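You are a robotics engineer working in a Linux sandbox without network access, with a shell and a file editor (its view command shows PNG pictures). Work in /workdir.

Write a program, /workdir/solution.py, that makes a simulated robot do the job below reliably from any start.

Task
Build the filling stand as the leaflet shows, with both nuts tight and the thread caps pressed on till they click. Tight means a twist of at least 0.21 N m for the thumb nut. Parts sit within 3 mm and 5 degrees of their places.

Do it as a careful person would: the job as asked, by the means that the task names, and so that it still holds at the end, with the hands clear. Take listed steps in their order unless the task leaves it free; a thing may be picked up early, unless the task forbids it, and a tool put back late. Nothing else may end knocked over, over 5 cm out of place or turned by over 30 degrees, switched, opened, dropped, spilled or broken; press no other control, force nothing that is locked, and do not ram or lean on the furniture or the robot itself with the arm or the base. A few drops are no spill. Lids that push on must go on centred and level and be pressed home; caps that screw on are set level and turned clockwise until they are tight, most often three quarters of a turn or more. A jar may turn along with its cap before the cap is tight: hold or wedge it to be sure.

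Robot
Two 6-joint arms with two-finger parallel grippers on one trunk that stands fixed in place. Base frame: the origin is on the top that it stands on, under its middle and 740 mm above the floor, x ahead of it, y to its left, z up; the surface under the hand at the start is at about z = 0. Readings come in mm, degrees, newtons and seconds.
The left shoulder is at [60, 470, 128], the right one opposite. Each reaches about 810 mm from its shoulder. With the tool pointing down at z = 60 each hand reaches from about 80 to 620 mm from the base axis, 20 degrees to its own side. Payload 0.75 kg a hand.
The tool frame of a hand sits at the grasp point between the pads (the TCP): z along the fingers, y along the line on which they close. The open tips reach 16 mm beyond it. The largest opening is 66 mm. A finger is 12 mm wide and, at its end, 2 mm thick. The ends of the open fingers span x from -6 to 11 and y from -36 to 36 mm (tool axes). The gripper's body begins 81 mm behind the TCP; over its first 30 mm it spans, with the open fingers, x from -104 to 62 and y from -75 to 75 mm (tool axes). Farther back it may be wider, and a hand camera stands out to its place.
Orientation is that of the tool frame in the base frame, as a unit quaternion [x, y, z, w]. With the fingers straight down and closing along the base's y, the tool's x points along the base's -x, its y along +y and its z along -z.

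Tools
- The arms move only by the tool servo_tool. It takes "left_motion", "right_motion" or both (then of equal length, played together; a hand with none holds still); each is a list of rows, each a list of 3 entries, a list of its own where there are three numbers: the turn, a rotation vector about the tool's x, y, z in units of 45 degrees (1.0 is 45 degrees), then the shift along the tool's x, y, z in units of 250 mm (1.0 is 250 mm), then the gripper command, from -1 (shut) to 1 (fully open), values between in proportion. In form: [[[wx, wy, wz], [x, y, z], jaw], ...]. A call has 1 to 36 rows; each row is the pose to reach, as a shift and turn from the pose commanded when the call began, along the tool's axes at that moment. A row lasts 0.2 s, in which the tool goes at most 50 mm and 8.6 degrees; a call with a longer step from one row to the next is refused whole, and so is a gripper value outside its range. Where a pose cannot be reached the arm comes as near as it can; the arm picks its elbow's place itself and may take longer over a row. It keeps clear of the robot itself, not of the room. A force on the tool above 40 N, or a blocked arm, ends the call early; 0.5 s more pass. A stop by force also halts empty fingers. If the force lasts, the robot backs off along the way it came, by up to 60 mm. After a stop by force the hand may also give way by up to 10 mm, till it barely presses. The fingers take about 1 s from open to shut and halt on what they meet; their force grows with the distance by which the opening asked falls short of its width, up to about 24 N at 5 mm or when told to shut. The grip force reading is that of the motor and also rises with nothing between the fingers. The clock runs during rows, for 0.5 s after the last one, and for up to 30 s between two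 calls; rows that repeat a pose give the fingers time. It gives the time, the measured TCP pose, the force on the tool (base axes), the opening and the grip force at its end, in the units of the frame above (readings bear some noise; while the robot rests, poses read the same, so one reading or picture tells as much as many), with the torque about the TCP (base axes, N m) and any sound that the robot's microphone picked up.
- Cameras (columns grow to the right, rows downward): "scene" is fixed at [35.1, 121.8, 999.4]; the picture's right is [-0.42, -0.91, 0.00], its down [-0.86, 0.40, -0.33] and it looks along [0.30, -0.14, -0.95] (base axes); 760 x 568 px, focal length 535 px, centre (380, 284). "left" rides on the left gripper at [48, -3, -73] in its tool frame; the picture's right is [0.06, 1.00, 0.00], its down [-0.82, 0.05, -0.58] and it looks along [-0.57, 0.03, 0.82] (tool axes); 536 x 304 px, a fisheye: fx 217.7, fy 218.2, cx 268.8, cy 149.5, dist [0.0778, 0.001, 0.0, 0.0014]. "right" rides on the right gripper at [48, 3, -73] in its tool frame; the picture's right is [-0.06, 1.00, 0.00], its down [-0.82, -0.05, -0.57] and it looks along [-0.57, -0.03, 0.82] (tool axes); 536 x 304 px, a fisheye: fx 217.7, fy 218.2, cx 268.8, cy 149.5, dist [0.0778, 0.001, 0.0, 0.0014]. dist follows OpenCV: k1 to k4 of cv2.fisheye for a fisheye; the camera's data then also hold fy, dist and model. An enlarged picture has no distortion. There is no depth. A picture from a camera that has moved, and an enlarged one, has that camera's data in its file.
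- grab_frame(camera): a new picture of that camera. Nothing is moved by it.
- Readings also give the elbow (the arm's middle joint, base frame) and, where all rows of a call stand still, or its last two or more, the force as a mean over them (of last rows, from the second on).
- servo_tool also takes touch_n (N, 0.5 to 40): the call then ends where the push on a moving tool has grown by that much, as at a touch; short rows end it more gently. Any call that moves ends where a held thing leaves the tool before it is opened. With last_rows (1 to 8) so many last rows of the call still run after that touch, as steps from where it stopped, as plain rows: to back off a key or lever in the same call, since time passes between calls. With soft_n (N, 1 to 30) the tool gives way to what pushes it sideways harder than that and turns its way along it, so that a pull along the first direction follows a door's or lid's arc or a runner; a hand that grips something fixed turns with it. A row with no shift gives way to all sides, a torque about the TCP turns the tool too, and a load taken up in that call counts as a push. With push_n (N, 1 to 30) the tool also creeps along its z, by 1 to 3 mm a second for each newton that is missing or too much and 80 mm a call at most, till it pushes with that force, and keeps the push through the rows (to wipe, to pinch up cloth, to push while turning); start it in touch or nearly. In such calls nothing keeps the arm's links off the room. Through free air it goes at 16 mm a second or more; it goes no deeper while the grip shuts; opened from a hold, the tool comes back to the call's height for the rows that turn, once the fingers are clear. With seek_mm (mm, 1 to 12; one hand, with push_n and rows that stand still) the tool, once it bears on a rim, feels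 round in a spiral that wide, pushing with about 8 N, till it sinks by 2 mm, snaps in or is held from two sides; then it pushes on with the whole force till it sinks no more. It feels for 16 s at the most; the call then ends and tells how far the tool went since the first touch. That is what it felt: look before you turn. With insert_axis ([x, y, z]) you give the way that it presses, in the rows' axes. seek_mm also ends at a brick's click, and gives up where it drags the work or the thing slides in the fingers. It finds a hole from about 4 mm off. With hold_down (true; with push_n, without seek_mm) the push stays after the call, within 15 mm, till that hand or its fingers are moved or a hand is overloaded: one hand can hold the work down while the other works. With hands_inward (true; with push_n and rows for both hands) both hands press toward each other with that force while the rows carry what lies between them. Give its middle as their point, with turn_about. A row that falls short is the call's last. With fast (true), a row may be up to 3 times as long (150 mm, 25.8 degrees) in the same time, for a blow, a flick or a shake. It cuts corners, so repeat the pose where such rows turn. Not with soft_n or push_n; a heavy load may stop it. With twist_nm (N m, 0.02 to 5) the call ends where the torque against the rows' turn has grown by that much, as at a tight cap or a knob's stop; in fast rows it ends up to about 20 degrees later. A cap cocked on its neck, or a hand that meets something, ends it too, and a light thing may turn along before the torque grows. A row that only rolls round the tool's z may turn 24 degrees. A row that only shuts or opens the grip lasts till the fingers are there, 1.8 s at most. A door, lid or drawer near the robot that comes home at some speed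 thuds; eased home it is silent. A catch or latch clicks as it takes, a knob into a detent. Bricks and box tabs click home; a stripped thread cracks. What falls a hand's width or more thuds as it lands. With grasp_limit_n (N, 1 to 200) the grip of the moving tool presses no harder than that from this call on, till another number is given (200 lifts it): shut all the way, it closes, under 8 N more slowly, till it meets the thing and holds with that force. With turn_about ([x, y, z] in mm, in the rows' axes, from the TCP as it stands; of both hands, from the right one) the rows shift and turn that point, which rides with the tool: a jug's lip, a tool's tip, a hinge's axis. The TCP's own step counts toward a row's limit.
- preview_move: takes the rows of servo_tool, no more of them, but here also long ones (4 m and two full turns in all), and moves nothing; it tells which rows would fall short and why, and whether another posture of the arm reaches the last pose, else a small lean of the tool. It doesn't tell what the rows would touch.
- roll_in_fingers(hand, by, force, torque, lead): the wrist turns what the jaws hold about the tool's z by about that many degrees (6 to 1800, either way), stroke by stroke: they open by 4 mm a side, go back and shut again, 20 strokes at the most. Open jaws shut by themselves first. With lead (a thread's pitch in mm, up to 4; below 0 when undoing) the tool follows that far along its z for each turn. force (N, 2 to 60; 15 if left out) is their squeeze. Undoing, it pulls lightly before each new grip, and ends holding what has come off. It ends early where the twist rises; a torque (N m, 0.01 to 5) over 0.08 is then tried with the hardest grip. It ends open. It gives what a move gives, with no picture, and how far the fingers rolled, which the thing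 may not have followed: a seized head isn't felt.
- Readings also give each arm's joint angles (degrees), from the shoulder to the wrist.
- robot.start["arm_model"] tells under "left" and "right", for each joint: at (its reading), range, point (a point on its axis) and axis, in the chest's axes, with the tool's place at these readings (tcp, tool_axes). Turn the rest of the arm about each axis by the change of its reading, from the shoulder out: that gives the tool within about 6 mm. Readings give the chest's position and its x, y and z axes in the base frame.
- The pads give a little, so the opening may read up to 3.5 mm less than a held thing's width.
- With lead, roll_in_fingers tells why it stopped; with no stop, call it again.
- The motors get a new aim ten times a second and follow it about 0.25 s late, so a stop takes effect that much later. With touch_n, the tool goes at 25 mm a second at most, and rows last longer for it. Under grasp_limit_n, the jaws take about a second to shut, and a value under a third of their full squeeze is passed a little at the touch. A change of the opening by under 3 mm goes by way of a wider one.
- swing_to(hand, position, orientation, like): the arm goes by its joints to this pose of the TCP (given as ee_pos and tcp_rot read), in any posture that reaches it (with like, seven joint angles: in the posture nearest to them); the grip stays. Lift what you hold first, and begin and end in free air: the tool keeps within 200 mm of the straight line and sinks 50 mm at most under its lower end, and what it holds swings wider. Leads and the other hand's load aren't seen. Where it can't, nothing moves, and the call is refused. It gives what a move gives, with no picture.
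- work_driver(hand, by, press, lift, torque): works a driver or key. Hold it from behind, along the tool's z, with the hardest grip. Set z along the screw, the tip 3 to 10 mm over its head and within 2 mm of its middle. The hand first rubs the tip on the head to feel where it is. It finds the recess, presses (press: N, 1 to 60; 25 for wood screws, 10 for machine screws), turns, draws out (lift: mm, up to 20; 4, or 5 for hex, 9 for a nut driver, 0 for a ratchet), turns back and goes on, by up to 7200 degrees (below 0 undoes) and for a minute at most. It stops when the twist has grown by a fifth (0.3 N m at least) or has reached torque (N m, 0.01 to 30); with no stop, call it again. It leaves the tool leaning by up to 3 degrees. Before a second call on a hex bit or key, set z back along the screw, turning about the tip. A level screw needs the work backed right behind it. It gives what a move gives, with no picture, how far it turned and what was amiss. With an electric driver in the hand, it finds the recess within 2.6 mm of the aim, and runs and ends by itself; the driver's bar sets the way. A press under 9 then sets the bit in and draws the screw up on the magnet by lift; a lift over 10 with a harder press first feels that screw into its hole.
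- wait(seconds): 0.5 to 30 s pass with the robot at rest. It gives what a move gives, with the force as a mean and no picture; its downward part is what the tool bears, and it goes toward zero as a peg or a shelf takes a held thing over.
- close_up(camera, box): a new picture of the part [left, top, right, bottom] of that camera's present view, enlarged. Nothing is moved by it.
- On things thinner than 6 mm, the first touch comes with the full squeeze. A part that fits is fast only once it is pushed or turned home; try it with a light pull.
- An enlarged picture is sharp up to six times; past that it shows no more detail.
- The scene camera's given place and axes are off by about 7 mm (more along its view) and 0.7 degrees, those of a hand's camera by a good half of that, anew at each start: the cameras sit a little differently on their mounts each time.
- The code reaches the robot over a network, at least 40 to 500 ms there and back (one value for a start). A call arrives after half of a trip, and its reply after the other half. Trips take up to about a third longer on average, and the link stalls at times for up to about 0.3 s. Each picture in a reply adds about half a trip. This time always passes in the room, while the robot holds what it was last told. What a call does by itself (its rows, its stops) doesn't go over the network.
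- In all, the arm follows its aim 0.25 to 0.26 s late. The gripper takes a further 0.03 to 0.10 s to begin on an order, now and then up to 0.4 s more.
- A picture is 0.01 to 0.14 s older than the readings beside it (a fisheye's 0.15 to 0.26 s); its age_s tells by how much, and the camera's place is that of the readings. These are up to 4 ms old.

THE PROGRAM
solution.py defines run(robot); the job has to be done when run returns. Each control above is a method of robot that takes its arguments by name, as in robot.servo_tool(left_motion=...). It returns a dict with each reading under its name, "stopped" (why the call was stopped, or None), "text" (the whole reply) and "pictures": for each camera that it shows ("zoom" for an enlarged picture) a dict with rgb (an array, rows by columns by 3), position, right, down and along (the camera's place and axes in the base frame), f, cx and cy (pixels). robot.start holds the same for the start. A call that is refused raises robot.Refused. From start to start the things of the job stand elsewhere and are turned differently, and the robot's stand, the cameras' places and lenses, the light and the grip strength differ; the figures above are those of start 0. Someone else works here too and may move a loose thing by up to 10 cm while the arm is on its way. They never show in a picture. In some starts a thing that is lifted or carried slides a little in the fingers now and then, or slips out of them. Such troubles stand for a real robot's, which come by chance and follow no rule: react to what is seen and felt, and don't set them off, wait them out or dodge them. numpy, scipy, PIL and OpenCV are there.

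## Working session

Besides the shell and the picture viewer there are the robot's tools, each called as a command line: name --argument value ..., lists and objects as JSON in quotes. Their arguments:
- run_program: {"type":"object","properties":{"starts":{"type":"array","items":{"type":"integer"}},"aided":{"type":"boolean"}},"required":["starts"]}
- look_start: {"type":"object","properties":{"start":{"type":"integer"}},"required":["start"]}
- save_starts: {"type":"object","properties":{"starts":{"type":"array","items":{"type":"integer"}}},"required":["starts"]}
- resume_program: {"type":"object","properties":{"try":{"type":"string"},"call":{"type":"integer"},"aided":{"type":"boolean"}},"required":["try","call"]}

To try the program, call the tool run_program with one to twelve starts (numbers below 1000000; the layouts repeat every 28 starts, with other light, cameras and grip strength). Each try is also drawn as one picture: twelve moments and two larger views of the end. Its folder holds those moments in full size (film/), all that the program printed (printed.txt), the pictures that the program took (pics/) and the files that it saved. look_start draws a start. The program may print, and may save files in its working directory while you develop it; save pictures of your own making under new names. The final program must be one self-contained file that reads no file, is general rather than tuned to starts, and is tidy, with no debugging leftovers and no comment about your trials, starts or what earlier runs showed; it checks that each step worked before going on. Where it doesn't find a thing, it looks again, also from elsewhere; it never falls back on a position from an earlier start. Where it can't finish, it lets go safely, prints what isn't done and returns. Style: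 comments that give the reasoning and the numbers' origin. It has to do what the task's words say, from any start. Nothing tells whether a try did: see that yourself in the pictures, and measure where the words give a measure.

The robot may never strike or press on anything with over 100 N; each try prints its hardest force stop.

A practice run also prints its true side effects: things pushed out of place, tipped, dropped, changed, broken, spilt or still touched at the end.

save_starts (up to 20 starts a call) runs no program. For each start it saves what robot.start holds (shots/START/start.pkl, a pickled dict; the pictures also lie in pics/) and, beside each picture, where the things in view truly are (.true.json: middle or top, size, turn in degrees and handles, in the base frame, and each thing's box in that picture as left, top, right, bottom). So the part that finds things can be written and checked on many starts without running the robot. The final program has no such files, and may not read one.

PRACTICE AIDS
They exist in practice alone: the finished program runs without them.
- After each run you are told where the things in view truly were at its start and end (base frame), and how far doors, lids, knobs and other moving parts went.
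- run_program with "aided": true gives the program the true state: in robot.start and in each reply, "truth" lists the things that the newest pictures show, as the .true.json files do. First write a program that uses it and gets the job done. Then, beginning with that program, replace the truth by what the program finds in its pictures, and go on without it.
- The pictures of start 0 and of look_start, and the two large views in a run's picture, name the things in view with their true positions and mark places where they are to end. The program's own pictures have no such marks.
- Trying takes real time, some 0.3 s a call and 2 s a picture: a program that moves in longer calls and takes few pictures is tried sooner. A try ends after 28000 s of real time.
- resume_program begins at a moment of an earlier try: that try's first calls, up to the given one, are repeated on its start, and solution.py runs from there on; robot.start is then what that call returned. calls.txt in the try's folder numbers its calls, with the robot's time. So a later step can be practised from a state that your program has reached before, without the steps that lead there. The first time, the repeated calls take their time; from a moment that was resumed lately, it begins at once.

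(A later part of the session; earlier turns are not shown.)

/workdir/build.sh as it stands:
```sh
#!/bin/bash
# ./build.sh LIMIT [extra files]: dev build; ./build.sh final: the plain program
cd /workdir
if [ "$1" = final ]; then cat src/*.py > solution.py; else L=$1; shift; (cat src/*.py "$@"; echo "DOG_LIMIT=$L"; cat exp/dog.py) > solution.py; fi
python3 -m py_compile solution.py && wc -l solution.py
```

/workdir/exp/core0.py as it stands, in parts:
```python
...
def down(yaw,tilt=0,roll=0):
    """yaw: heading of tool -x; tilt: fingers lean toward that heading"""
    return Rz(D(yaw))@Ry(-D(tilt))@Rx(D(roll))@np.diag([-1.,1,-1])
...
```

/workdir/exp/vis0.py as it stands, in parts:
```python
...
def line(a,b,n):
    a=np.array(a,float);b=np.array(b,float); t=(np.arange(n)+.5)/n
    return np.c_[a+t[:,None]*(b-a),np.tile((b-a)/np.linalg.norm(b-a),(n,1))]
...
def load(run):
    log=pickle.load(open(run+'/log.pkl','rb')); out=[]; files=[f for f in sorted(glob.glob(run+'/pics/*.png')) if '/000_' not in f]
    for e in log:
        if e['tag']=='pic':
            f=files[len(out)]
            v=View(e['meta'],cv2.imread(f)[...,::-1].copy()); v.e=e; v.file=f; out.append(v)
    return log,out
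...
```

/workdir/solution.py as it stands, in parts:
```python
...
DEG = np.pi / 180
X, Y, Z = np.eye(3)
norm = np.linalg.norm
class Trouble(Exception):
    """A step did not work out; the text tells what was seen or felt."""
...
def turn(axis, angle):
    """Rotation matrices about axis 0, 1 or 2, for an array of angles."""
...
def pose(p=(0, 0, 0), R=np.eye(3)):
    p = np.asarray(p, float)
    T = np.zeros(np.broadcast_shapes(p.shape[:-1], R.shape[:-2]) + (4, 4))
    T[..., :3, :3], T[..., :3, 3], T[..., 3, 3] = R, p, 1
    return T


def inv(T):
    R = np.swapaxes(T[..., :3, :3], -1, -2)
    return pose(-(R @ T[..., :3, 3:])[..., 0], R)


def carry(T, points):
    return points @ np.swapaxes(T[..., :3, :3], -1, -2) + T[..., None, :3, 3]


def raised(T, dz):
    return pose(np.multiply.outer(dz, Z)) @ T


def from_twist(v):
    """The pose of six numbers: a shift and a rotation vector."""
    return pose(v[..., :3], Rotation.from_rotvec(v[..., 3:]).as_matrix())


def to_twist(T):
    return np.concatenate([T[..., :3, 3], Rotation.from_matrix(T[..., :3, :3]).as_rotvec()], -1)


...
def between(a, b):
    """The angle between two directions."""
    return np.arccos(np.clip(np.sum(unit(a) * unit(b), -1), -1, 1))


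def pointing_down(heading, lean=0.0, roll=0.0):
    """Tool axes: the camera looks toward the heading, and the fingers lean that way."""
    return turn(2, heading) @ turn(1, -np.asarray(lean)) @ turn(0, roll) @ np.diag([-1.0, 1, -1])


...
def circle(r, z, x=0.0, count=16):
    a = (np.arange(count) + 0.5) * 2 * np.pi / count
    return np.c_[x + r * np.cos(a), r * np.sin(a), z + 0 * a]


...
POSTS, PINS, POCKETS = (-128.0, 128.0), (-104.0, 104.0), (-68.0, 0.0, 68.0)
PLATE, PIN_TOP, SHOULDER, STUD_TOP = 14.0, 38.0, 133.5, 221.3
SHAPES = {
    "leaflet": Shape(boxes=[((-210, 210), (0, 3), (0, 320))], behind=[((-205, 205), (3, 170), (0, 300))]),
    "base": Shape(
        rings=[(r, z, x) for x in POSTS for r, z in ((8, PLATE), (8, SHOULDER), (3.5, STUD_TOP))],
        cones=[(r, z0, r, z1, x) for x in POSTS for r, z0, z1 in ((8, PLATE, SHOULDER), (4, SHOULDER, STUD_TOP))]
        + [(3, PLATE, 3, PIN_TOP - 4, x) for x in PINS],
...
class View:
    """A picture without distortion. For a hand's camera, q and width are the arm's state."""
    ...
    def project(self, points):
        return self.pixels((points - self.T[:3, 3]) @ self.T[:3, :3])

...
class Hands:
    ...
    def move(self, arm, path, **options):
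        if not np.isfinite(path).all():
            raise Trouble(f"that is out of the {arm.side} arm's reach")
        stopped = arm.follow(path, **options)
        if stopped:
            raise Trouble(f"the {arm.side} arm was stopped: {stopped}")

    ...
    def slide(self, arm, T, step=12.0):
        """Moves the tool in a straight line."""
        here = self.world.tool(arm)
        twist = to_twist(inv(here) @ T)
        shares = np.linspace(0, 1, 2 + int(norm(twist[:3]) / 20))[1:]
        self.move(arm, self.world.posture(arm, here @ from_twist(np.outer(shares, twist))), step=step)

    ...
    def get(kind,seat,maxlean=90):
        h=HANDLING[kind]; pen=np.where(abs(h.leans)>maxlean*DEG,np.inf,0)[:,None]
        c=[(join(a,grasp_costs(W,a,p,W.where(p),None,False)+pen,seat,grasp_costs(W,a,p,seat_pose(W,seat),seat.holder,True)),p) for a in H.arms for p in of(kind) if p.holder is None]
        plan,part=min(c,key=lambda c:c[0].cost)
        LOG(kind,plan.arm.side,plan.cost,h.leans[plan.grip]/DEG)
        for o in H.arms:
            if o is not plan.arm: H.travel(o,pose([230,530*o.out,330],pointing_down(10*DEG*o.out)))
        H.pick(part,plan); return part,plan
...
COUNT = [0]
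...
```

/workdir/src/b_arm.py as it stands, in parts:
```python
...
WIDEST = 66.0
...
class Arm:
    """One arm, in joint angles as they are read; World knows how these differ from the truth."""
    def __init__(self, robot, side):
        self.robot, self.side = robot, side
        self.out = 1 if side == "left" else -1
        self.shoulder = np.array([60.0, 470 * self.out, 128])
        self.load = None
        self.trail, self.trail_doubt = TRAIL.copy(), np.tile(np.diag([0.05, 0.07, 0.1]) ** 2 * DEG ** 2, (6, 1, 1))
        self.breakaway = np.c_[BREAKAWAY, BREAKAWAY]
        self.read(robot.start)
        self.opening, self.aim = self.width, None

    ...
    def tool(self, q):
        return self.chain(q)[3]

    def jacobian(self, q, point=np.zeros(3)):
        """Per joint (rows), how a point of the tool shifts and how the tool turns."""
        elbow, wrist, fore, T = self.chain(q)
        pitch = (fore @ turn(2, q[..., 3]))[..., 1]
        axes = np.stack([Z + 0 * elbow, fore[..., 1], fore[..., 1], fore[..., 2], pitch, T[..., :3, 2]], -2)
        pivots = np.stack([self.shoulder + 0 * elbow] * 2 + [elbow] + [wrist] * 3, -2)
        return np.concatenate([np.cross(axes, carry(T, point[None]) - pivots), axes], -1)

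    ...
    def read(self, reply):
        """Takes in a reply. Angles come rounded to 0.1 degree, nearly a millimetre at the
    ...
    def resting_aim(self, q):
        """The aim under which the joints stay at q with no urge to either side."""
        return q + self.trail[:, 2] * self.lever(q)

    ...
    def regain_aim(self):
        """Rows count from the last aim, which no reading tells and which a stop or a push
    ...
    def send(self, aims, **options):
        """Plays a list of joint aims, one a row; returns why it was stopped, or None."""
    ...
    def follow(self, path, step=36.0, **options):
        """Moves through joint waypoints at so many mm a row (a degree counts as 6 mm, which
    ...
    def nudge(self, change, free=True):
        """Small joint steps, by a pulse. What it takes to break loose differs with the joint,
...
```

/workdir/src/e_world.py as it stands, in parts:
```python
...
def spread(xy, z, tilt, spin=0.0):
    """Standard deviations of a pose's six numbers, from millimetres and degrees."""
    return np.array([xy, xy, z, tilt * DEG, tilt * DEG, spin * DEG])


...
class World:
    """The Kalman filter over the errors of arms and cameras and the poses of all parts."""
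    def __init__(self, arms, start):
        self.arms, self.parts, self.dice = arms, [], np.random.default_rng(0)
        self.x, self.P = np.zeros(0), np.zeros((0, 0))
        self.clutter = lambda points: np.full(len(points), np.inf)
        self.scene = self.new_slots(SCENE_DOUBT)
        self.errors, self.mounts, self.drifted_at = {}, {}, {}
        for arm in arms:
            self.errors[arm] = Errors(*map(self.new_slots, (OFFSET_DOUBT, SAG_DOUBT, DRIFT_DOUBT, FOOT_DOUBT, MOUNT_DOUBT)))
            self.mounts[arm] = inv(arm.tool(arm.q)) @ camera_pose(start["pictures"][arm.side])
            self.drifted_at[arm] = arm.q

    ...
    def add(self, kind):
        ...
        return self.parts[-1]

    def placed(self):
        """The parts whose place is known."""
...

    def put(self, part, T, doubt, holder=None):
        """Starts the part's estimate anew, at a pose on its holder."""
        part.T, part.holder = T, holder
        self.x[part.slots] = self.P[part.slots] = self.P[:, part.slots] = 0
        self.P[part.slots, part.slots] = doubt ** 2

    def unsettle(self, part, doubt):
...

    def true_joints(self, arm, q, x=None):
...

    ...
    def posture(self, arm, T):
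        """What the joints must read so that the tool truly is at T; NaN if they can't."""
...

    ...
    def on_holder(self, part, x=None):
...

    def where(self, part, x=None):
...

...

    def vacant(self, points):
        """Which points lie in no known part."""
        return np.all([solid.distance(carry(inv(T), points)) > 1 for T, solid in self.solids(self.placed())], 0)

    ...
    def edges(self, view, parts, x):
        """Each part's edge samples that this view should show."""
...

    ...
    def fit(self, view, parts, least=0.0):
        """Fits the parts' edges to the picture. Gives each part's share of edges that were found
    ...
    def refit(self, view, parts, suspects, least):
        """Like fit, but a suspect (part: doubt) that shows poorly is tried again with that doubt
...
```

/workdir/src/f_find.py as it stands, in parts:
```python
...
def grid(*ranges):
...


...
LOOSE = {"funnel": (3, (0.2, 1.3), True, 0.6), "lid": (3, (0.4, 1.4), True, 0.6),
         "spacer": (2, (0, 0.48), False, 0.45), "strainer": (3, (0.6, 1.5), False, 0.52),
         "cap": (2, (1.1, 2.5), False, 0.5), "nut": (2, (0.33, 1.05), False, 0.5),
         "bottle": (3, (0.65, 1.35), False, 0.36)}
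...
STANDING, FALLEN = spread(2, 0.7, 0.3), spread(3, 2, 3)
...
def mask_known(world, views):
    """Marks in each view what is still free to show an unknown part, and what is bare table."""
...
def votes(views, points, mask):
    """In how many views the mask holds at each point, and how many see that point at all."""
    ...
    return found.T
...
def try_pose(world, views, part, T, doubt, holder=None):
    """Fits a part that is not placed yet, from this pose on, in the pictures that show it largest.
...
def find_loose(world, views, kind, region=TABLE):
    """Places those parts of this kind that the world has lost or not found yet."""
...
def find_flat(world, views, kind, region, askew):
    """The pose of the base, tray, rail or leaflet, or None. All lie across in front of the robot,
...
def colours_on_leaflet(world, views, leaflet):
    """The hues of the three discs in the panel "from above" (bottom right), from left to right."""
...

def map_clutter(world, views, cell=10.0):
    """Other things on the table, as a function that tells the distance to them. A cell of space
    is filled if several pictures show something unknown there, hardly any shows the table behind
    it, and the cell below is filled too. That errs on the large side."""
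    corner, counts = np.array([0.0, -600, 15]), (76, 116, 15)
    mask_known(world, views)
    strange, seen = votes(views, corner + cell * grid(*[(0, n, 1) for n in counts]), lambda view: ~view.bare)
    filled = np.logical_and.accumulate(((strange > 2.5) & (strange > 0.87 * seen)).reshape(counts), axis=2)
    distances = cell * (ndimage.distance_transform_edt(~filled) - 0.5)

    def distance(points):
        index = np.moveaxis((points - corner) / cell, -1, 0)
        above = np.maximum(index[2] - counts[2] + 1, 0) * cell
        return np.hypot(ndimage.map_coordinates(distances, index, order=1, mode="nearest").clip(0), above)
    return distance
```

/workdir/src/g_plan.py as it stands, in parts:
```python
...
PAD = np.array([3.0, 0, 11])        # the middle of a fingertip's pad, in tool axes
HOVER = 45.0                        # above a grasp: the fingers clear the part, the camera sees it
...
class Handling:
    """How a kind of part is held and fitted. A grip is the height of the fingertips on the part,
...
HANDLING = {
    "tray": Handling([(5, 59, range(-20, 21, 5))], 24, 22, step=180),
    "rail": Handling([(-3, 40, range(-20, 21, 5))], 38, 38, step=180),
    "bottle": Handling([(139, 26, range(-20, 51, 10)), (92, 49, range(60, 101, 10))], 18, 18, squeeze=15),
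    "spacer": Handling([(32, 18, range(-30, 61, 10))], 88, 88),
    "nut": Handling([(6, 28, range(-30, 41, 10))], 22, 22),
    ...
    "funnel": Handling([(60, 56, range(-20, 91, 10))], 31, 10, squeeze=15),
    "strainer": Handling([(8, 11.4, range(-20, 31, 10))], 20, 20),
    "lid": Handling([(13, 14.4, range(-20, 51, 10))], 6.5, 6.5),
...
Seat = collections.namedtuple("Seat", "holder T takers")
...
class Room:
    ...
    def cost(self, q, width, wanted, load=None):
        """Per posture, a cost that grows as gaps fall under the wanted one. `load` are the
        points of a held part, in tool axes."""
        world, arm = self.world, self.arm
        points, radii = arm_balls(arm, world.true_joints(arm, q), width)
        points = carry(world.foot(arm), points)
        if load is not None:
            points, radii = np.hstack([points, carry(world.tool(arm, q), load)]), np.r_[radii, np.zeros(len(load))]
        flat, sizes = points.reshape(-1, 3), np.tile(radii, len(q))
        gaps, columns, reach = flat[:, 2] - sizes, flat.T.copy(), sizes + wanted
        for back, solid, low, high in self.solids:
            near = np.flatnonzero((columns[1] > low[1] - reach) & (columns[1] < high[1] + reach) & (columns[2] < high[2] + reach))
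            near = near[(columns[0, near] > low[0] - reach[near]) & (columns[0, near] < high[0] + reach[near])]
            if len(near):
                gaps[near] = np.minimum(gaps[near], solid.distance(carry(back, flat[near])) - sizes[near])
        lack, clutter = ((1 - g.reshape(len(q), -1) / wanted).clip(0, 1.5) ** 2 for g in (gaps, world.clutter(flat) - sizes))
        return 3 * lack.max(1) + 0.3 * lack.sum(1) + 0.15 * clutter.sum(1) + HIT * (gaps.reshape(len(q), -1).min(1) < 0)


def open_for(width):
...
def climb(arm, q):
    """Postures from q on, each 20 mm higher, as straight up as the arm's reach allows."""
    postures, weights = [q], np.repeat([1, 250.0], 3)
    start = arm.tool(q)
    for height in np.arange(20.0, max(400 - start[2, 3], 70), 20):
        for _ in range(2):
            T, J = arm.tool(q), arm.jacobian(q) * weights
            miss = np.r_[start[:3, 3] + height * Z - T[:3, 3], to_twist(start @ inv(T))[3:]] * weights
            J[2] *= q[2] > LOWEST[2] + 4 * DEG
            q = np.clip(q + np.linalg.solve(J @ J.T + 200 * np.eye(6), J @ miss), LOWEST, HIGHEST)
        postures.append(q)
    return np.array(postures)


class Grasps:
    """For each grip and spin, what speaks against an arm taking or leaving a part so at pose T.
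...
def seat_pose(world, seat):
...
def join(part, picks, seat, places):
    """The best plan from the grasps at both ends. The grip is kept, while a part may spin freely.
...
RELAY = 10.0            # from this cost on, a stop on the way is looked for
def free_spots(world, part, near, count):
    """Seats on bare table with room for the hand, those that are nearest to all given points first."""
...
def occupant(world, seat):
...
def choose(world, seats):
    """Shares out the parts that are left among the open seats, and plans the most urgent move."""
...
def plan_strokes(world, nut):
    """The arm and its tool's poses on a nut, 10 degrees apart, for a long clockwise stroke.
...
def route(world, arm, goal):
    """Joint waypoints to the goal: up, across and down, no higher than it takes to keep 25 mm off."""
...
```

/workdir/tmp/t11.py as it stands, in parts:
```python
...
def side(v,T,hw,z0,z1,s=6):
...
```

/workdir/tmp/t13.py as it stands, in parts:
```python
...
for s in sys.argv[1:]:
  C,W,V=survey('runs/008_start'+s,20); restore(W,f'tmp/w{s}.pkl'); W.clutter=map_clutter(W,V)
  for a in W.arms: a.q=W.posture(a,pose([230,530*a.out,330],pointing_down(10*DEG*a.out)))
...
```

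```bash
cd /workdir; python3 - <<'E'
s=open('src/g_plan.py').read()
s=s.replace("max(400 - start[2, 3], 70)","max(460 - start[2, 3], 70)")
open('src/g_plan.py','w').write(s)
E
cat > src/h_hands.py <<'E'


# -------------------------------------------------------------------------------------- skills

SEEN = 0.3                          # the share of its edges that a part shows where it truly is
# How far a part may have slid in the fingers, been pushed on the table, or missed its seat.
SLID, PUSHED, MISSED = spread(3, 4, 6, 3), spread(4, 0, 0, 2), spread(4, 6, 7, 2)
PITCH, RUN_DOWN = 2.0, 7.7          # of a nut's thread; a nut slides freely down to this height
TIGHT = 0.32                        # N m: 0.21 are asked, and the reading is good to 0.05


class Hands:
    """Looking, taking a part, fitting it and making it fast, with checks at every turn."""

    def __init__(self, robot):
        self.robot = robot
        self.arms = [Arm(robot, "right"), Arm(robot, "left")]
        self.world = World(self.arms, robot.start)
        self.whole = View(robot.start["pictures"]["scene"])

    # Looking.

    def snap(self, arm, box):
        camera = arm.side if arm else "scene"
        return self.world.view(self.robot.close_up(camera=camera, box=[int(v) for v in box])["pictures"]["zoom"], arm)

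    def look(self, arm, part):
        """A picture from the hand, some 75 degrees wide, centred on the part's row."""
        camera = self.world.tool(arm) @ self.world.mounts[arm]
        x, y, z = carry(inv(camera) @ self.world.where(part), part.shape.heart[None])[0]
        lens = self.robot.start["pictures"][arm.side]
        row = np.clip(lens["cy"] + lens["f"] * np.arctan2(y, z), 20, 284)
        return self.snap(arm, [118, row - 20, 418, row + 20])

    def overlook(self, points, margin):
        """A picture from the scene camera, enlarged to these points and so many pixels round them."""
        uv, size = self.whole.project(points), self.whole.size
        return self.snap(None, [*np.clip(uv.min(0) - margin, 0, size - 40), *np.clip(uv.max(0) + margin, 40, size)])

    def inspect(self, arm, part, doubt, from_above=False):
        """Fits a part to new pictures, and with it the stand if it is on it or about to be.
        Tells whether the part showed; a stand that doesn't show where it was is a Trouble."""
        world = self.world
        stand = world.stand() if part.holder else []
        parts = [part] + [p for p in stand if p is not part and not p.shape.clear]
        suspects = {part: doubt, **{base: PUSHED for base in stand[:1]}}
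        views = [self.look(arm, part)]
        if from_above:
            views.append(self.overlook(carry(world.where(part), part.shape.skin), 25))
        shares = np.fmax.reduce([world.refit(view, parts, suspects, SEEN * (np.arange(len(parts)) == 0)) for view in views])
        if np.isfinite(shares[1:]).any() and np.nanmax(shares[1:]) < SEEN:
            stand[0].sure = False
            raise Trouble("the stand is not where it was")
        return shares[0] >= SEEN

    # Moving.

    def expect(self, arm, stopped):
        """After a move: a held part must still fill the fingers, and nothing must have stopped the arm."""
        part = arm.load
        if part and arm.width < arm.held - 4:
            arm.load = part.holder = part.T = None
            raise Trouble(f"the {part.kind} has slipped out of the fingers")
        if stopped:
            raise Trouble(f"the {arm.side} arm was stopped: {stopped}")

    def move(self, arm, path, **options):
        if not np.isfinite(path).all():
            raise Trouble(f"that is out of the {arm.side} arm's reach")
        self.expect(arm, arm.follow(path, **options))

    def drive(self, arm, T):
        goal = self.world.posture(arm, T)
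        self.move(arm, route(self.world, arm, goal) if np.isfinite(goal).all() else goal)

    def park(self, arm):
        """Ahead of its own foot, the arm is out of the other one's way and of the scene camera's."""
        T = pose([230, 530 * arm.out, 330], pointing_down(10 * DEG * arm.out))
        if norm((self.world.tool(arm) - T)[:3, 3]) > 30:
            self.drive(arm, T)

    def travel(self, arm, T):
        for other in self.arms:
            if other is not arm:
                self.park(other)
        self.drive(arm, T)

    def slide(self, arm, T, step=12.0, **options):
        """Moves the tool in a straight line."""
        here = self.world.tool(arm)
        twist = to_twist(inv(here) @ T)
        shares = np.linspace(0, 1, 2 + int(norm(twist[:3]) / 20))[1:]
        self.move(arm, self.world.posture(arm, here @ from_twist(np.outer(shares, twist))), step=step, **options)

    def lift(self, arm, height, step=16.0):
        self.move(arm, climb(arm, arm.q)[1:1 + int(np.ceil(height / 20))], step=step)

    def settle(self, arm, point, target, within, heights, heading=None):
        """Brings a point of the tool over a target: within so many mm, between two heights.
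        Shoulder and elbow stick and then jump by millimetres, so the wrist does the fine work.
        If the heights leave a gap, the point will sink on the arc that the shoulder alone gives.
        `heading` is a direction on the tool and the one it is to have; it counts at 100 mm."""
        for tries in range(16):
            T, J = self.world.tool(arm), arm.jacobian(self.world.true_joints(arm, arm.q), point)
            miss, change = target - carry(T, point[None])[0], np.zeros(6)
            rise = 0.0 if heights[0] < -miss[2] < heights[1] else miss[2] + np.mean(heights)
            miss -= J[1, :3] / J[1, 2] * (miss[2] if heights[0] > 0 else rise)
            miss[2] = np.cross(T[:3, :3] @ heading[0], heading[1])[2] if heading else 0
            if not rise and norm(miss * [1, 1, 100]) < within * (1 + tries / 10):
                return
            # A straight wrist can't steer both ways; then the swivel, and at last the elbow, helps.
            pair = next((p for p in ([3, 4], [0, 4]) if norm(J[p, :2], -2) > 90), [0, 2])
            joints = pair + [5] * bool(heading)
            change[1] = rise / J[1, 2]
            change[joints] = np.linalg.lstsq(J[joints][:, [0, 1, 5][:len(joints)]].T, miss[:len(joints)], rcond=None)[0]
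            self.expect(arm, arm.nudge(change.clip(-1.5 * DEG, 1.5 * DEG)))

    def sink(self, arm, point, height, pushes=3):
        """Lowers a point of the tool to a height by the shoulder alone. Where it lands on something,
        each further push is about 2 N harder, from some 4 N on. Gives what is left of the way."""
        left = lambda: carry(self.world.tool(arm), point[None])[0, 2] - height
        idle = 0
        while left() > 0 and idle < pushes and not (arm.load and arm.load.fast):
            before = left()
            change = np.eye(6)[1] * -(min(before, 2) + idle + 0.5) / arm.jacobian(arm.q, point)[1, 2]
            self.expect(arm, arm.nudge(change, free=False))
            idle = idle + 1 if before - left() < 0.3 else 0
            if arm.load and arm.load.kind == "cap" and arm.heard and ("snap" in arm.heard or "click" in arm.heard):
                arm.load.fast = True
        return left()

    # Handling.

    def pick(self, plan):
        world, arm, part, handling = self.world, plan.arm, plan.part, HANDLING[plan.part.kind]
        grip, width = handling.grips[plan.grip], handling.widths[plan.grip]
        grasp = lambda: world.where(part) @ handling.spins[plan.pick_spin] @ grip
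        arm.opening = open_for(width)
        self.travel(arm, raised(grasp(), HOVER))
        world.unsettle(part, spread(1, 0, 0))
        if not self.inspect(arm, part, PUSHED):
            part.sure = False
            raise Trouble(f"the {part.kind} is not where it was")
        self.slide(arm, raised(grasp(), 1.5))
        self.settle(arm, PAD, carry(grasp(), PAD[None])[0], 1.0, (-2, 2))
        held = inv(world.tool(arm)) @ grasp() @ inv(grip)
        self.expect(arm, arm.grip(0, grasp_limit_n=handling.squeeze))
        # The pads give by up to 3.5 mm.
        if not -4.5 < arm.width - width < 2:
            met, part.sure = arm.width, False
            arm.grip(open_for(width))
            raise Trouble(f"the fingers met {met:.0f} mm instead of the {part.kind}")
        # The fingers centre it between them; along them it stays where it was.
        held[1, 3] -= carry(held, carry(grip, PAD[None]))[0, 1]
        height = max(HOVER, handling.clear + 14) if part.holder else HOVER
        world.put(part, held, np.array([1, 0.4, 0.8, 0.7 * DEG, 1.5 * DEG, 0.7 * DEG * bool(part.shape.boxes)]), arm)
        arm.load, arm.held, part.seated = part, arm.width, False
        self.lift(arm, height)

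    def place(self, plan):
        """Fits the held part into its seat and lets go; it is let go only when it is down."""
        world, arm, part, seat, handling = self.world, plan.arm, plan.part, plan.seat, HANDLING[plan.part.kind]
        clear, entry = (handling.clear, handling.entry) if seat.holder else (10, 0)
        seated = lambda: seat_pose(world, seat) @ handling.spins[plan.place_spin]
        over = lambda height: seated() @ pose(height * Z) @ inv(world.on_holder(part))
        self.travel(arm, over(clear + 14))
        for attempt in range(4):
            if seat.holder and seat.holder.kind == "funnel":
                world.unsettle(seat.holder, spread(0.7, 0, 0.4))            # it has play in the rail
            if not self.inspect(arm, part, SLID, from_above=attempt > 0 or bool(part.shape.boxes)):
                raise Trouble(f"the {part.kind} doesn't show in the fingers")
            nose, floor = world.on_holder(part)[:3, 3], seated()[2, 3]
            heading = (world.on_holder(part)[:3, 0], seated()[:3, 0]) if part.shape.boxes else None
            self.slide(arm, over(entry + 6))
            self.settle(arm, nose, carry(seated(), entry * Z[None])[0], 0.4, (2, 7), heading)
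            entered = self.sink(arm, nose, floor + max(entry - 4, 0.5)) < 1.5
            if not entered and attempt and seat.holder and seat.holder.kind != "funnel":
                arm.send([arm.aim] * 2, push_n=4, seek_mm=4, insert_axis=(-world.tool(arm)[2, :3]).tolist())
                self.expect(arm, None)
                entered = world.where(part)[2, 3] < floor + entry - 3
            if entered:
                if world.where(part)[2, 3] > floor + 8:
                    self.slide(arm, over(3.0), step=8.0)
                # A cap is pushed on until it snaps, which takes about 10 N.
                left = self.sink(arm, nose, floor - 2, 8) - 2 if part.kind == "cap" else self.sink(arm, nose, floor + 0.3)
                if part.fast or left < 2.5:
                    return self.release(plan)
            self.slide(arm, over(clear + 14))
            world.unsettle(part, SLID / 4)
            world.unsettle(world.stand()[0], PUSHED / 4)
        raise Trouble(f"the {part.kind} does not go in")

    def release(self, plan):
        """Opens the fingers, draws back, and looks whether the part sits as the task asks."""
        world, arm, part, seat = self.world, plan.arm, plan.part, plan.seat
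        arm.load = None
        world.put(part, seat.T, spread(0.7, 0.5, 0.6, 0.3 * bool(part.shape.boxes)) if seat.holder else STANDING, seat.holder)
        part.sure = False
        self.expect(arm, arm.grip(open_for(HANDLING[part.kind].widths[plan.grip])))
        self.lift(arm, HOVER)
        part.sure = self.inspect(arm, part, MISSED, from_above=bool(part.shape.boxes))
        off = inv(seat.T) @ world.on_holder(part)
        part.seated = bool(seat.holder) and norm(off[:3, 3]) < 3 and between(off[:3, 2], Z) < 4 * DEG

    def tighten(self, nut, home):
        """Runs a nut down to its seat at height `home` under a light grip, which slips before the
        thread is harmed, then turns it on by small steps under a firm one until it is tight."""
        world = self.world
        arm, grips = plan_strokes(world, nut)
        stroke = lambda: world.where(nut) @ grips
        middle = lambda: carry(stroke()[0], PAD[None] * Z)[0]
        arm.opening = open_for(28)
        self.travel(arm, raised(stroke()[0], 25))
        for _ in range(int(1.6 * 36 * RUN_DOWN / PITCH / len(grips)) + 6):
            world.unsettle(nut, spread(0, 1, 0))
            if not self.inspect(arm, nut, MISSED):
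                nut.sure = False
                raise Trouble("the nut is not on its stud")
            height = world.on_holder(nut)[2, 3] - home
            self.slide(arm, stroke()[0])
            self.settle(arm, PAD * Z, middle(), 0.5, (-1.5, 1.5))
            self.expect(arm, arm.grip(0, grasp_limit_n=10))
            # The hand goes down a little faster than the thread, so that it never pulls at the stand.
            path = world.posture(arm, raised(stroke(), -np.linspace(0.5, 1.5 + PITCH * len(grips) / 36, len(grips))))
            path += arm.q - world.posture(arm, stroke()[0])
            stopped = arm.follow(path, step=48.0, twist_nm=0.1)
            LOG('   stroke from', round(height, 2), 'turned', (arm.q[5] - path[0, 5]) / DEG, 'twist', arm.twist, arm.width, stopped, world.tool(arm)[:3, 3] - stroke()[0][:3, 3])
            if stopped and height < 1.5 + PITCH * len(grips) / 36:
                nut.fast = self.wrench(arm, nut)
            self.expect(arm, arm.grip(open_for(28)))
            if nut.fast:
                world.put(nut, pose(nut.T[:3, 3] * [1, 1, 0] + home * Z), spread(0.3, 0.3, 0.3), nut.holder)
                return self.lift(arm, HOVER)
            back = path[:1 + norm(path - arm.q, axis=1).argmin()][::-1]
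            self.move(arm, back + arm.q - back[0], step=48.0)
        raise Trouble("the nut does not get tight")

    def wrench(self, arm, nut):
        """With a firm grip, turns the wrist on a little at a time until it bears the twist."""
        self.expect(arm, arm.grip(0, grasp_limit_n=200))
        for _ in range(20):
            self.expect(arm, arm.send([arm.aim + np.eye(6)[5] * 1.5 * DEG] * 2))
            LOG('   wrench %.2f aim-q %.2f q %.1f' % (arm.twist, (arm.aim[5] - arm.q[5]) / DEG, arm.q[5] / DEG), arm.heard)
            if arm.twist > TIGHT:
                break
        tight = arm.twist > TIGHT
        self.expect(arm, arm.send([arm.resting_aim(arm.q)]))
        return tight
E
cat > src/i_job.py <<'E'


# ----------------------------------------------------------------------------------------- job

FLAT = ("base", "tray", "rail")
# Where the hands look from: x, y, z of the TCP, then heading, lean and roll. Each spot of the
# table shows from three sides or more, and the fingers pass over the finished stand.
LOOKOUTS = {
    "right": [(230, -300, 330, 35, 10, 0), (340, -230, 320, 125, 0, 0), (290, -110, 310, 70, 25, 0),
              (300, -220, 360, 20, 5, -20), (340, -270, 320, -50, 0, 0), (400, -400, 320, 10, 10, 0),
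              (210, -400, 320, -60, 0, 0), (200, -240, 310, 165, 0, 0)],
    "left": [(340, 220, 320, -20, 5, 0), (420, 230, 320, 0, 15, 0), (290, 110, 310, -70, 20, 0),
             (230, 140, 350, -25, 10, -15), (210, 210, 320, -150, 0, 0)]}
NUT_HOME = SHOULDER + 50 + 8        # on the post's shoulder stand the spacer and the rail


class Job:
    """Finds the things and goes through the leaflet's steps."""

    def __init__(self, robot):
        self.robot, self.hands = robot, Hands(robot)
        self.world, self.arms = self.hands.world, self.hands.arms
        self.base, self.tray, self.rail, self.leaflet = map(self.world.add, (*FLAT, "leaflet"))
        for kind, (count, *_) in LOOSE.items():
            for _ in range(count):
                self.world.add(kind)
        self.hues, self.surveys, self.plan = None, 0, None

    def all(self, kind):
        return [part for part in self.world.parts if part.kind == kind]

    def pictures(self):
        """The table from the scene camera, whole and in six tiles, and from the free hands.
        Every survey looks from somewhat other places than the one before."""
        hands = self.hands
        for arm in self.arms:
            hands.park(arm)
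        scene = [self.world.view(self.robot.grab_frame(camera="scene")["pictures"]["scene"])]
        for x, y in itertools.product((190, 510), (-410, -115, 180)):
            scene.append(hands.overlook(np.array(list(itertools.product((x - 150, x + 150), (y - 140, y + 140), (0, 60)))), 0))
        close, aside = [], np.sin(2.0 * self.surveys)
        for arm in self.arms:
            for x, y, z, heading, lean, roll in () if arm.load else LOOKOUTS[arm.side]:
                with contextlib.suppress(Trouble):
                    arm.opening = WIDEST
                    hands.travel(arm, pose([x - 30 * abs(aside), y, z], pointing_down((heading + 20 * aside) * DEG, lean * DEG, roll * DEG)))
                    close.append(hands.snap(arm, [110, 0, 426, 130]))
        self.surveys += 1
        return scene, close

    def recheck(self, views, parts):
        """Loses the parts that no longer show where they were; gives those that had been seated."""
        seated = []
        for part in parts:
            if part.T is not None and not isinstance(part.holder, Arm) and not (part.holder and part.sure):
                T, holder, part.T = self.world.on_holder(part), part.holder, None
                doubt = MISSED / 2 if holder else FALLEN if T[2, 2] < 0.9 else STANDING + spread(0, 0, 0, 1) * bool(part.shape.boxes)
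                if not try_pose(self.world, views, part, T, doubt, holder) and part.seated:
                    seated.append((part, T, holder))
            part.sure = True
        return seated

    def calibrate(self, scene, close):
        """Base, tray and rail have long sharp edges. Fitting them in all pictures tells the errors
        of the cameras and arms. Pictures that show most go first, and misfits get further turns."""
        world = self.world
        flat = [part for part in world.placed() if part.kind in FLAT and not isinstance(part.holder, Arm)]
        views = pending = scene + sorted(close, key=lambda view: -sum(map(len, world.edges(view, flat, world.x))))
        for _ in range(3):
            pending = [view for view in pending if (world.fit(view, flat, 0.4) < 0.4).any()]
        if self.surveys == 1:
            world.P *= 4            # the first fits were made about a poor guess, so they count for less
            for view in views:
                world.fit(view, flat, 0.4)

    def survey(self):
        """Looks at the whole table: checks what is known, and searches for what isn't."""
        world, (scene, close) = self.world, self.pictures()
        views = scene[1:] + close
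        flat = [self.base, self.tray, self.rail]
        were = {part: world.where(part)[:2, 3] for part in flat if part in world.placed()}
        seated = self.recheck(scene, flat)
        for part in flat:
            if part.T is None:
                # A thing that was seen before has been moved by 100 mm at the most.
                region = were[part][:, None] + [-130, 130] if part in were else ((180, 620), (-320, 100))
                T = find_flat(world, scene[:1], part.kind, region, 24 if self.surveys == 1 else 90)
                if T is not None:
                    world.put(part, T, spread(10, 0.5 if part is self.rail else 0.1, 0.05, 2))
                    part.seated = False
        if self.base.T is None:
            raise Trouble("the base is not to be seen")
        self.calibrate(scene, close)
        if self.leaflet.T is None:
            T = find_flat(world, scene[:1] + close[:3], "leaflet", self.base.T[:2, 3:] + [[180, 330], [-140, 140]], 24)
            if T is not None:
                world.put(self.leaflet, T, spread(3, 1, 1, 1))
                world.fit(scene[0], [self.leaflet])
        seated += self.recheck(views, [part for part in world.parts if part.kind in LOOSE])
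        for kind in LOOSE:
            find_loose(world, views, kind)
        # A part that was felt to be down in its seat, and is nowhere else, is merely hidden there.
        for part, T, holder in seated:
            part.seated = part.T is None
            if part.seated:
                world.put(part, T, MISSED / 4, holder)
        if self.hues is None and self.leaflet.T is not None:
            self.hues = colours_on_leaflet(world, views, self.leaflet)
        world.clutter = map_clutter(world, views)

    def by_colour(self, kind):
        """Funnels or lids in the order of the leaflet's colours, from left to right."""
        parts = sorted(self.all(kind), key=lambda part: part.hue)
        return [parts[rank] for rank in np.argsort(np.argsort(self.hues))]

    def seats(self, kind):
        """Where the parts of a step go. The heights are those at which the parts come to rest."""
        at = lambda x, z: pose([x, 0, z])
        if kind in ("funnel", "lid"):
            holders = [self.rail] * 3 if kind == "funnel" else self.by_colour("funnel")
            places = [at(x, -23) for x in POCKETS] if kind == "funnel" else [at(0, 71.5)] * 3
            return [Seat(holder, T, [part]) for holder, T, part in zip(holders, places, self.by_colour(kind))]
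        places = {"tray": [(self.base, at(0, PLATE))], "bottle": [(self.tray, at(x, 4)) for x in POCKETS],
                  "spacer": [(self.base, at(x, SHOULDER)) for x in POSTS], "rail": [(self.base, at(0, SHOULDER + 50))],
                  "nut": [(self.base, at(x, NUT_HOME + RUN_DOWN)) for x in POSTS],
                  "cap": [(self.base, at(x, STUD_TOP - 10)) for x in POSTS],
                  "strainer": [(funnel, at(0, 58)) for funnel in self.all("funnel")]}[kind]
        return [Seat(holder, T, self.all(kind)) for holder, T in places]

    def advance(self, kind):
        """Does the next thing that this step needs; tells whether the step is complete."""
        world, hands = self.world, self.hands
        needed = [self.base, self.leaflet] + self.all(kind)
        if not all(part.sure for part in world.parts) or any(part.T is None for part in needed) or (kind == "funnel" and not self.hues):
            self.survey()
            return False
        if self.plan and self.plan.arm.load:
            # What would not go in gets one more go, then is set down to be taken anew.
            plan, self.plan = self.plan, self.set_down(self.plan)
            hands.place(plan)
            return False
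        for nut in self.all("nut"):
            if nut.seated and not nut.fast:
                hands.tighten(nut, NUT_HOME)
                return False
        done = lambda part, seat: part in seat.takers and part.seated and (part.fast or kind != "cap")
        seats = [seat for seat in self.seats(kind) if not done(occupant(world, seat), seat)]
        if seats:
            self.plan = choose(world, seats)
            hands.pick(self.plan)
            hands.place(self.plan)
        return not seats

    def set_down(self, plan):
        """The plan with the nearest free spot of the table for a seat."""
        for spot in free_spots(self.world, plan.part, self.world.where(plan.part)[None, :3, 3], 12):
            costs = Grasps(self.world, plan.arm, plan.part, spot.T, None, False).costs[plan.grip]
            if costs.min() < 2 * RELAY and not plan.part.shape.boxes:
                return plan._replace(seat=spot, place_spin=costs.argmin())
        return plan

    def draw_back(self):
        """After a trouble, any hand that is low goes straight up."""
        for arm in self.arms:
            with contextlib.suppress(Trouble):
                if not arm.load and arm.opening < 1:
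                    arm.grip(min(arm.width + 14, WIDEST))
                if self.world.tool(arm)[2, 3] < 290:
                    self.hands.lift(arm, min(310 - self.world.tool(arm)[2, 3], 60 if self.surveys else 200))

    def step(self, kind):
        for _ in range(20):
            try:
                if self.advance(kind):
                    return True
            except Trouble as trouble:
                print(f"{kind}: {trouble}")
                self.draw_back()
        return False

    def build(self):
        steps = ["tray", "bottle", "spacer", "rail", "nut", "cap", "funnel", "strainer", "lid"]
        for arm in self.arms:
            arm.regain_aim()
        self.draw_back()
        while steps and self.step(steps[0]):
            steps.pop(0)
        for arm in self.arms:
            with contextlib.suppress(Trouble):
                self.hands.park(arm)
        print("Not done: " + ", ".join(steps) if steps else "The filling stand is built.")


def run(robot):
    Job(robot).build()
E
python3 - <<'E'
s=open('/workdir/src/e_world.py').read()
s=s.replace('''    def put(self, part, T''','''    def stand(self):
        """The base, and what has been put on it."""
        return [part for part in self.placed() if part.kind == "base" or isinstance(part.holder, Part)]

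    def put(self, part, T''')
open('/workdir/src/e_world.py','w').write(s)
s=open('/workdir/src/b_arm.py').read()
s=s.replace("        self.load = None\n","        self.load, self.held = None, 0.0            # the part in the fingers, and its width there\n")
open('/workdir/src/b_arm.py','w').write(s)
s=open('/workdir/src/f_find.py').read()
s=s.replace("def map_clutter(world, views, cell=10.0):","def map_clutter(world, views, cell=10.0):")
open('/workdir/src/f_find.py','w').write(s)
E
cat > exp/trace.py <<'E'


# ---- development only: traces and saved states ----
import os as _os, pickle as _pk, time as _tm, sys as _sys, traceback as _tb, marshal as _ms, types as _ty
np.set_printoptions(precision=2, suppress=True, linewidth=200)
_LOG = open('trace.txt', 'w')
def LOG(*a):
    print('%4d' % COUNT[0], *a, file=_LOG, flush=True)
def overlay(W, v, parts, tag):
    im = cv2.cvtColor(np.uint8(np.clip(cv2.cvtColor(v.lab, cv2.COLOR_Lab2RGB), 0, 1) * 255), cv2.COLOR_RGB2BGR)
    for i, (p, e) in enumerate(zip(parts, W.edges(v, parts, W.x))):
        for u in v.project(carry(W.where(p), e[:, :3])):
            cv2.circle(im, tuple(np.round(u * 8).astype(int).tolist()), 5, (255, 0, 255) if i == 0 else (0, 255, 255), -1, cv2.LINE_AA, 3)
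    cv2.imwrite('ov_%04d_%s.jpg' % (COUNT[0], tag), im)
def tw(T):
    t = to_twist(T); return np.r_[t[:3], t[3:] / DEG]
def wrap(cls, name):
    def deco(g):
        f = getattr(cls, name); setattr(cls, name, lambda s, *a, **k: g(f, s, *a, **k))
    return deco
@wrap(World, 'refit')
def _(f, s, view, parts, suspects, least):
    before = [s.on_holder(p) for p in parts[:2]]; r = f(s, view, parts, suspects, least)
    LOG('   fit', parts[0].kind, 'held' if isinstance(parts[0].holder, Arm) else 'seated' if parts[0].holder else 'loose', 'hand' if view.arm else 'scene',
        ' '.join('%s%.0f' % (p.kind[0], 100 * x) for p, x in zip(parts, r) if x == x), 'moved', *[tw(inv(b) @ s.on_holder(p)).round(1) for b, p in zip(before, parts) if p is parts[0] or norm((b - s.on_holder(p))[:3, 3]) > 1])
    overlay(s, view, parts, parts[0].kind + ('' if view.arm else '_scene'))
    return r
@wrap(Hands, 'settle')
def _(f, s, arm, point, target, *a, **k):
    n = COUNT[0]; m = lambda: carry(s.world.tool(arm), point[None])[0] - target
    b = m(); f(s, arm, point, target, *a, **k); LOG('   settle', b.round(1), '->', m().round(1), COUNT[0] - n)
@wrap(Hands, 'sink')
def _(f, s, arm, point, height, *a):
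    n = COUNT[0]; m = lambda: carry(s.world.tool(arm), point[None])[0] - height * Z
    b = m(); r = f(s, arm, point, height, *a); P = s.plan
    LOG('   sink %.1f -> %.1f' % (b[2], r), 'rel', (inv(seat_pose(s.world, P.seat)) @ s.world.where(P.part))[:3, 3].round(1), COUNT[0] - n); return r
@wrap(Arm, 'read')
def _(f, s, reply):
    f(s, reply)
    if reply is not s.robot.start and (reply.get('stopped') or reply.get('heard')): LOG('   !!', reply.get('stopped'), reply.get('heard'), 'w', s.width)
@wrap(Arm, 'grip')
def _(f, s, w, **k):
    r = f(s, w, **k)
    if not w: LOG('   grip', s.width)
    return r
@wrap(Hands, 'pick')
def _(f, s, P):
    g = HANDLING[P.part.kind].grips[P.grip]
    LOG('PICK', P.part.kind, s.world.where(P.part)[:3, 3].round(), P.arm.side, 'cost %.1f lean %.0f' % (P.cost, between(-g[:3, 2], Z) / DEG), 'to', seat_pose(s.world, P.seat)[:3, 3].round()); return f(s, P)
@wrap(Hands, 'place')
def _(f, s, P):
    s.plan = P; f(s, P); LOG('PLACED', P.part.kind, 'seated', P.part.seated, 'sure', P.part.sure, 'fast', P.part.fast, tw(inv(P.seat.T) @ s.world.on_holder(P.part)).round(1))
@wrap(Job, 'survey')
def _(f, s):
    t = _tm.process_time(); old = {p: s.world.where(p) for p in s.world.placed()}; f(s); new = s.world.placed()
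    LOG('SURVEY', len(new), 'missing', [p.kind for p in s.world.parts if p not in new], 'cpu %.0f' % (_tm.process_time() - t), np.round(np.array(s.hues or 0) / DEG),
        [(p.kind, tw(s.world.where(p)).round().tolist()) for p in new if old and (p not in old or norm((old[p] - s.world.where(p))[:3, 3]) > 4)])
class _P(_pk.Pickler):
    def persistent_id(s, o):
        if o is _JOB[0].robot: return 'robot'
        if isinstance(o, Shape): return 'shape ' + [k for k, v in SHAPES.items() if v is o][0]
        if isinstance(o, type) and o.__name__ in ('Arm', 'World', 'Part', 'Hands', 'Job', 'View', 'Errors', 'Seat', 'Plan', 'Clutter'): return 'class ' + o.__name__
    def reducer_override(s, o):
        if type(o).__name__ in ('Errors', 'Seat', 'Plan'): return type(o), tuple(o)
        if type(o).__name__ in ('Arm', 'World', 'Part', 'Hands', 'Job', 'View', 'Clutter'): return object.__new__, (type(o),), o.__dict__
        return NotImplemented
def load_job(path, robot):
    class U(_pk.Unpickler):
        def persistent_load(s, i):
            return robot if i == 'robot' else SHAPES[i[6:]] if i.startswith('shape') else globals()[i[6:]]
    return U(open(path, 'rb')).load()
_JOB = [None]
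@wrap(Job, 'advance')
def _(f, s, kind):
    _JOB[0] = s; _os.makedirs('states', exist_ok=True); whole = s.hands.whole; whole.lab = whole.field = None
    try:
        with open('states/%04d_%s.pkl' % (COUNT[0], kind), 'wb') as o: _P(o).dump(s)
    except Exception as e: LOG('no dump', repr(e))
    try:
        return f(s, kind)
    except Trouble as e:
        LOG('TROUBLE', e); raise
E
python3 - <<'E'
s=open('/workdir/src/f_find.py').read()
a=s.index('def map_clutter')
s=s[:a]+'''class Clutter:
    """Other things on the table. A cell of space is filled if several pictures show something
    unknown there, hardly any shows the table behind it, and the cell below is filled too.
    That errs on the large side."""

    CORNER, COUNTS, CELL = np.array([0.0, -600, 15]), (76, 116, 15), 10.0

    def __init__(self, world, views):
        mask_known(world, views)
        strange, seen = votes(views, self.CORNER + self.CELL * grid(*[(0, n, 1) for n in self.COUNTS]), lambda view: ~view.bare)
        filled = np.logical_and.accumulate(((strange > 2.5) & (strange > 0.87 * seen)).reshape(self.COUNTS), axis=2)
        self.distances = np.float32(self.CELL * (ndimage.distance_transform_edt(~filled) - 0.5))

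    def distance(self, points):
        index = np.moveaxis((points - self.CORNER) / self.CELL, -1, 0)
        above = np.maximum(index[2] - self.COUNTS[2] + 1, 0) * self.CELL
        return np.hypot(ndimage.map_coordinates(self.distances, index, order=1, mode="nearest").clip(0), above)
'''
open('/workdir/src/f_find.py','w').write(s)
s=open('/workdir/src/e_world.py').read()
s=s.replace("        self.clutter = lambda points: np.full(len(points), np.inf)\n","        self.clutter = None\n")
s=s.replace('''    def vacant(self''','''    def from_clutter(self, points):
        return self.clutter.distance(points) if self.clutter else np.full(len(points), np.inf)

    def vacant(self''')
open('/workdir/src/e_world.py','w').write(s)
s=open('/workdir/src/g_plan.py').read()
s=s.replace("world.clutter(","world.from_clutter(")
open('/workdir/src/g_plan.py','w').write(s)
s=open('/workdir/src/i_job.py').read()
s=s.replace("map_clutter(","Clutter(")
open('/workdir/src/i_job.py','w').write(s)
E
sed -i 's/map_clutter/Clutter/' tmp/t13.py; ./build.sh 2400 exp/trace.py; python3 -m pyflakes solution.py 2>&1 | head
```

```text
1802 solution.py
python3.13: No module named pyflakes
```

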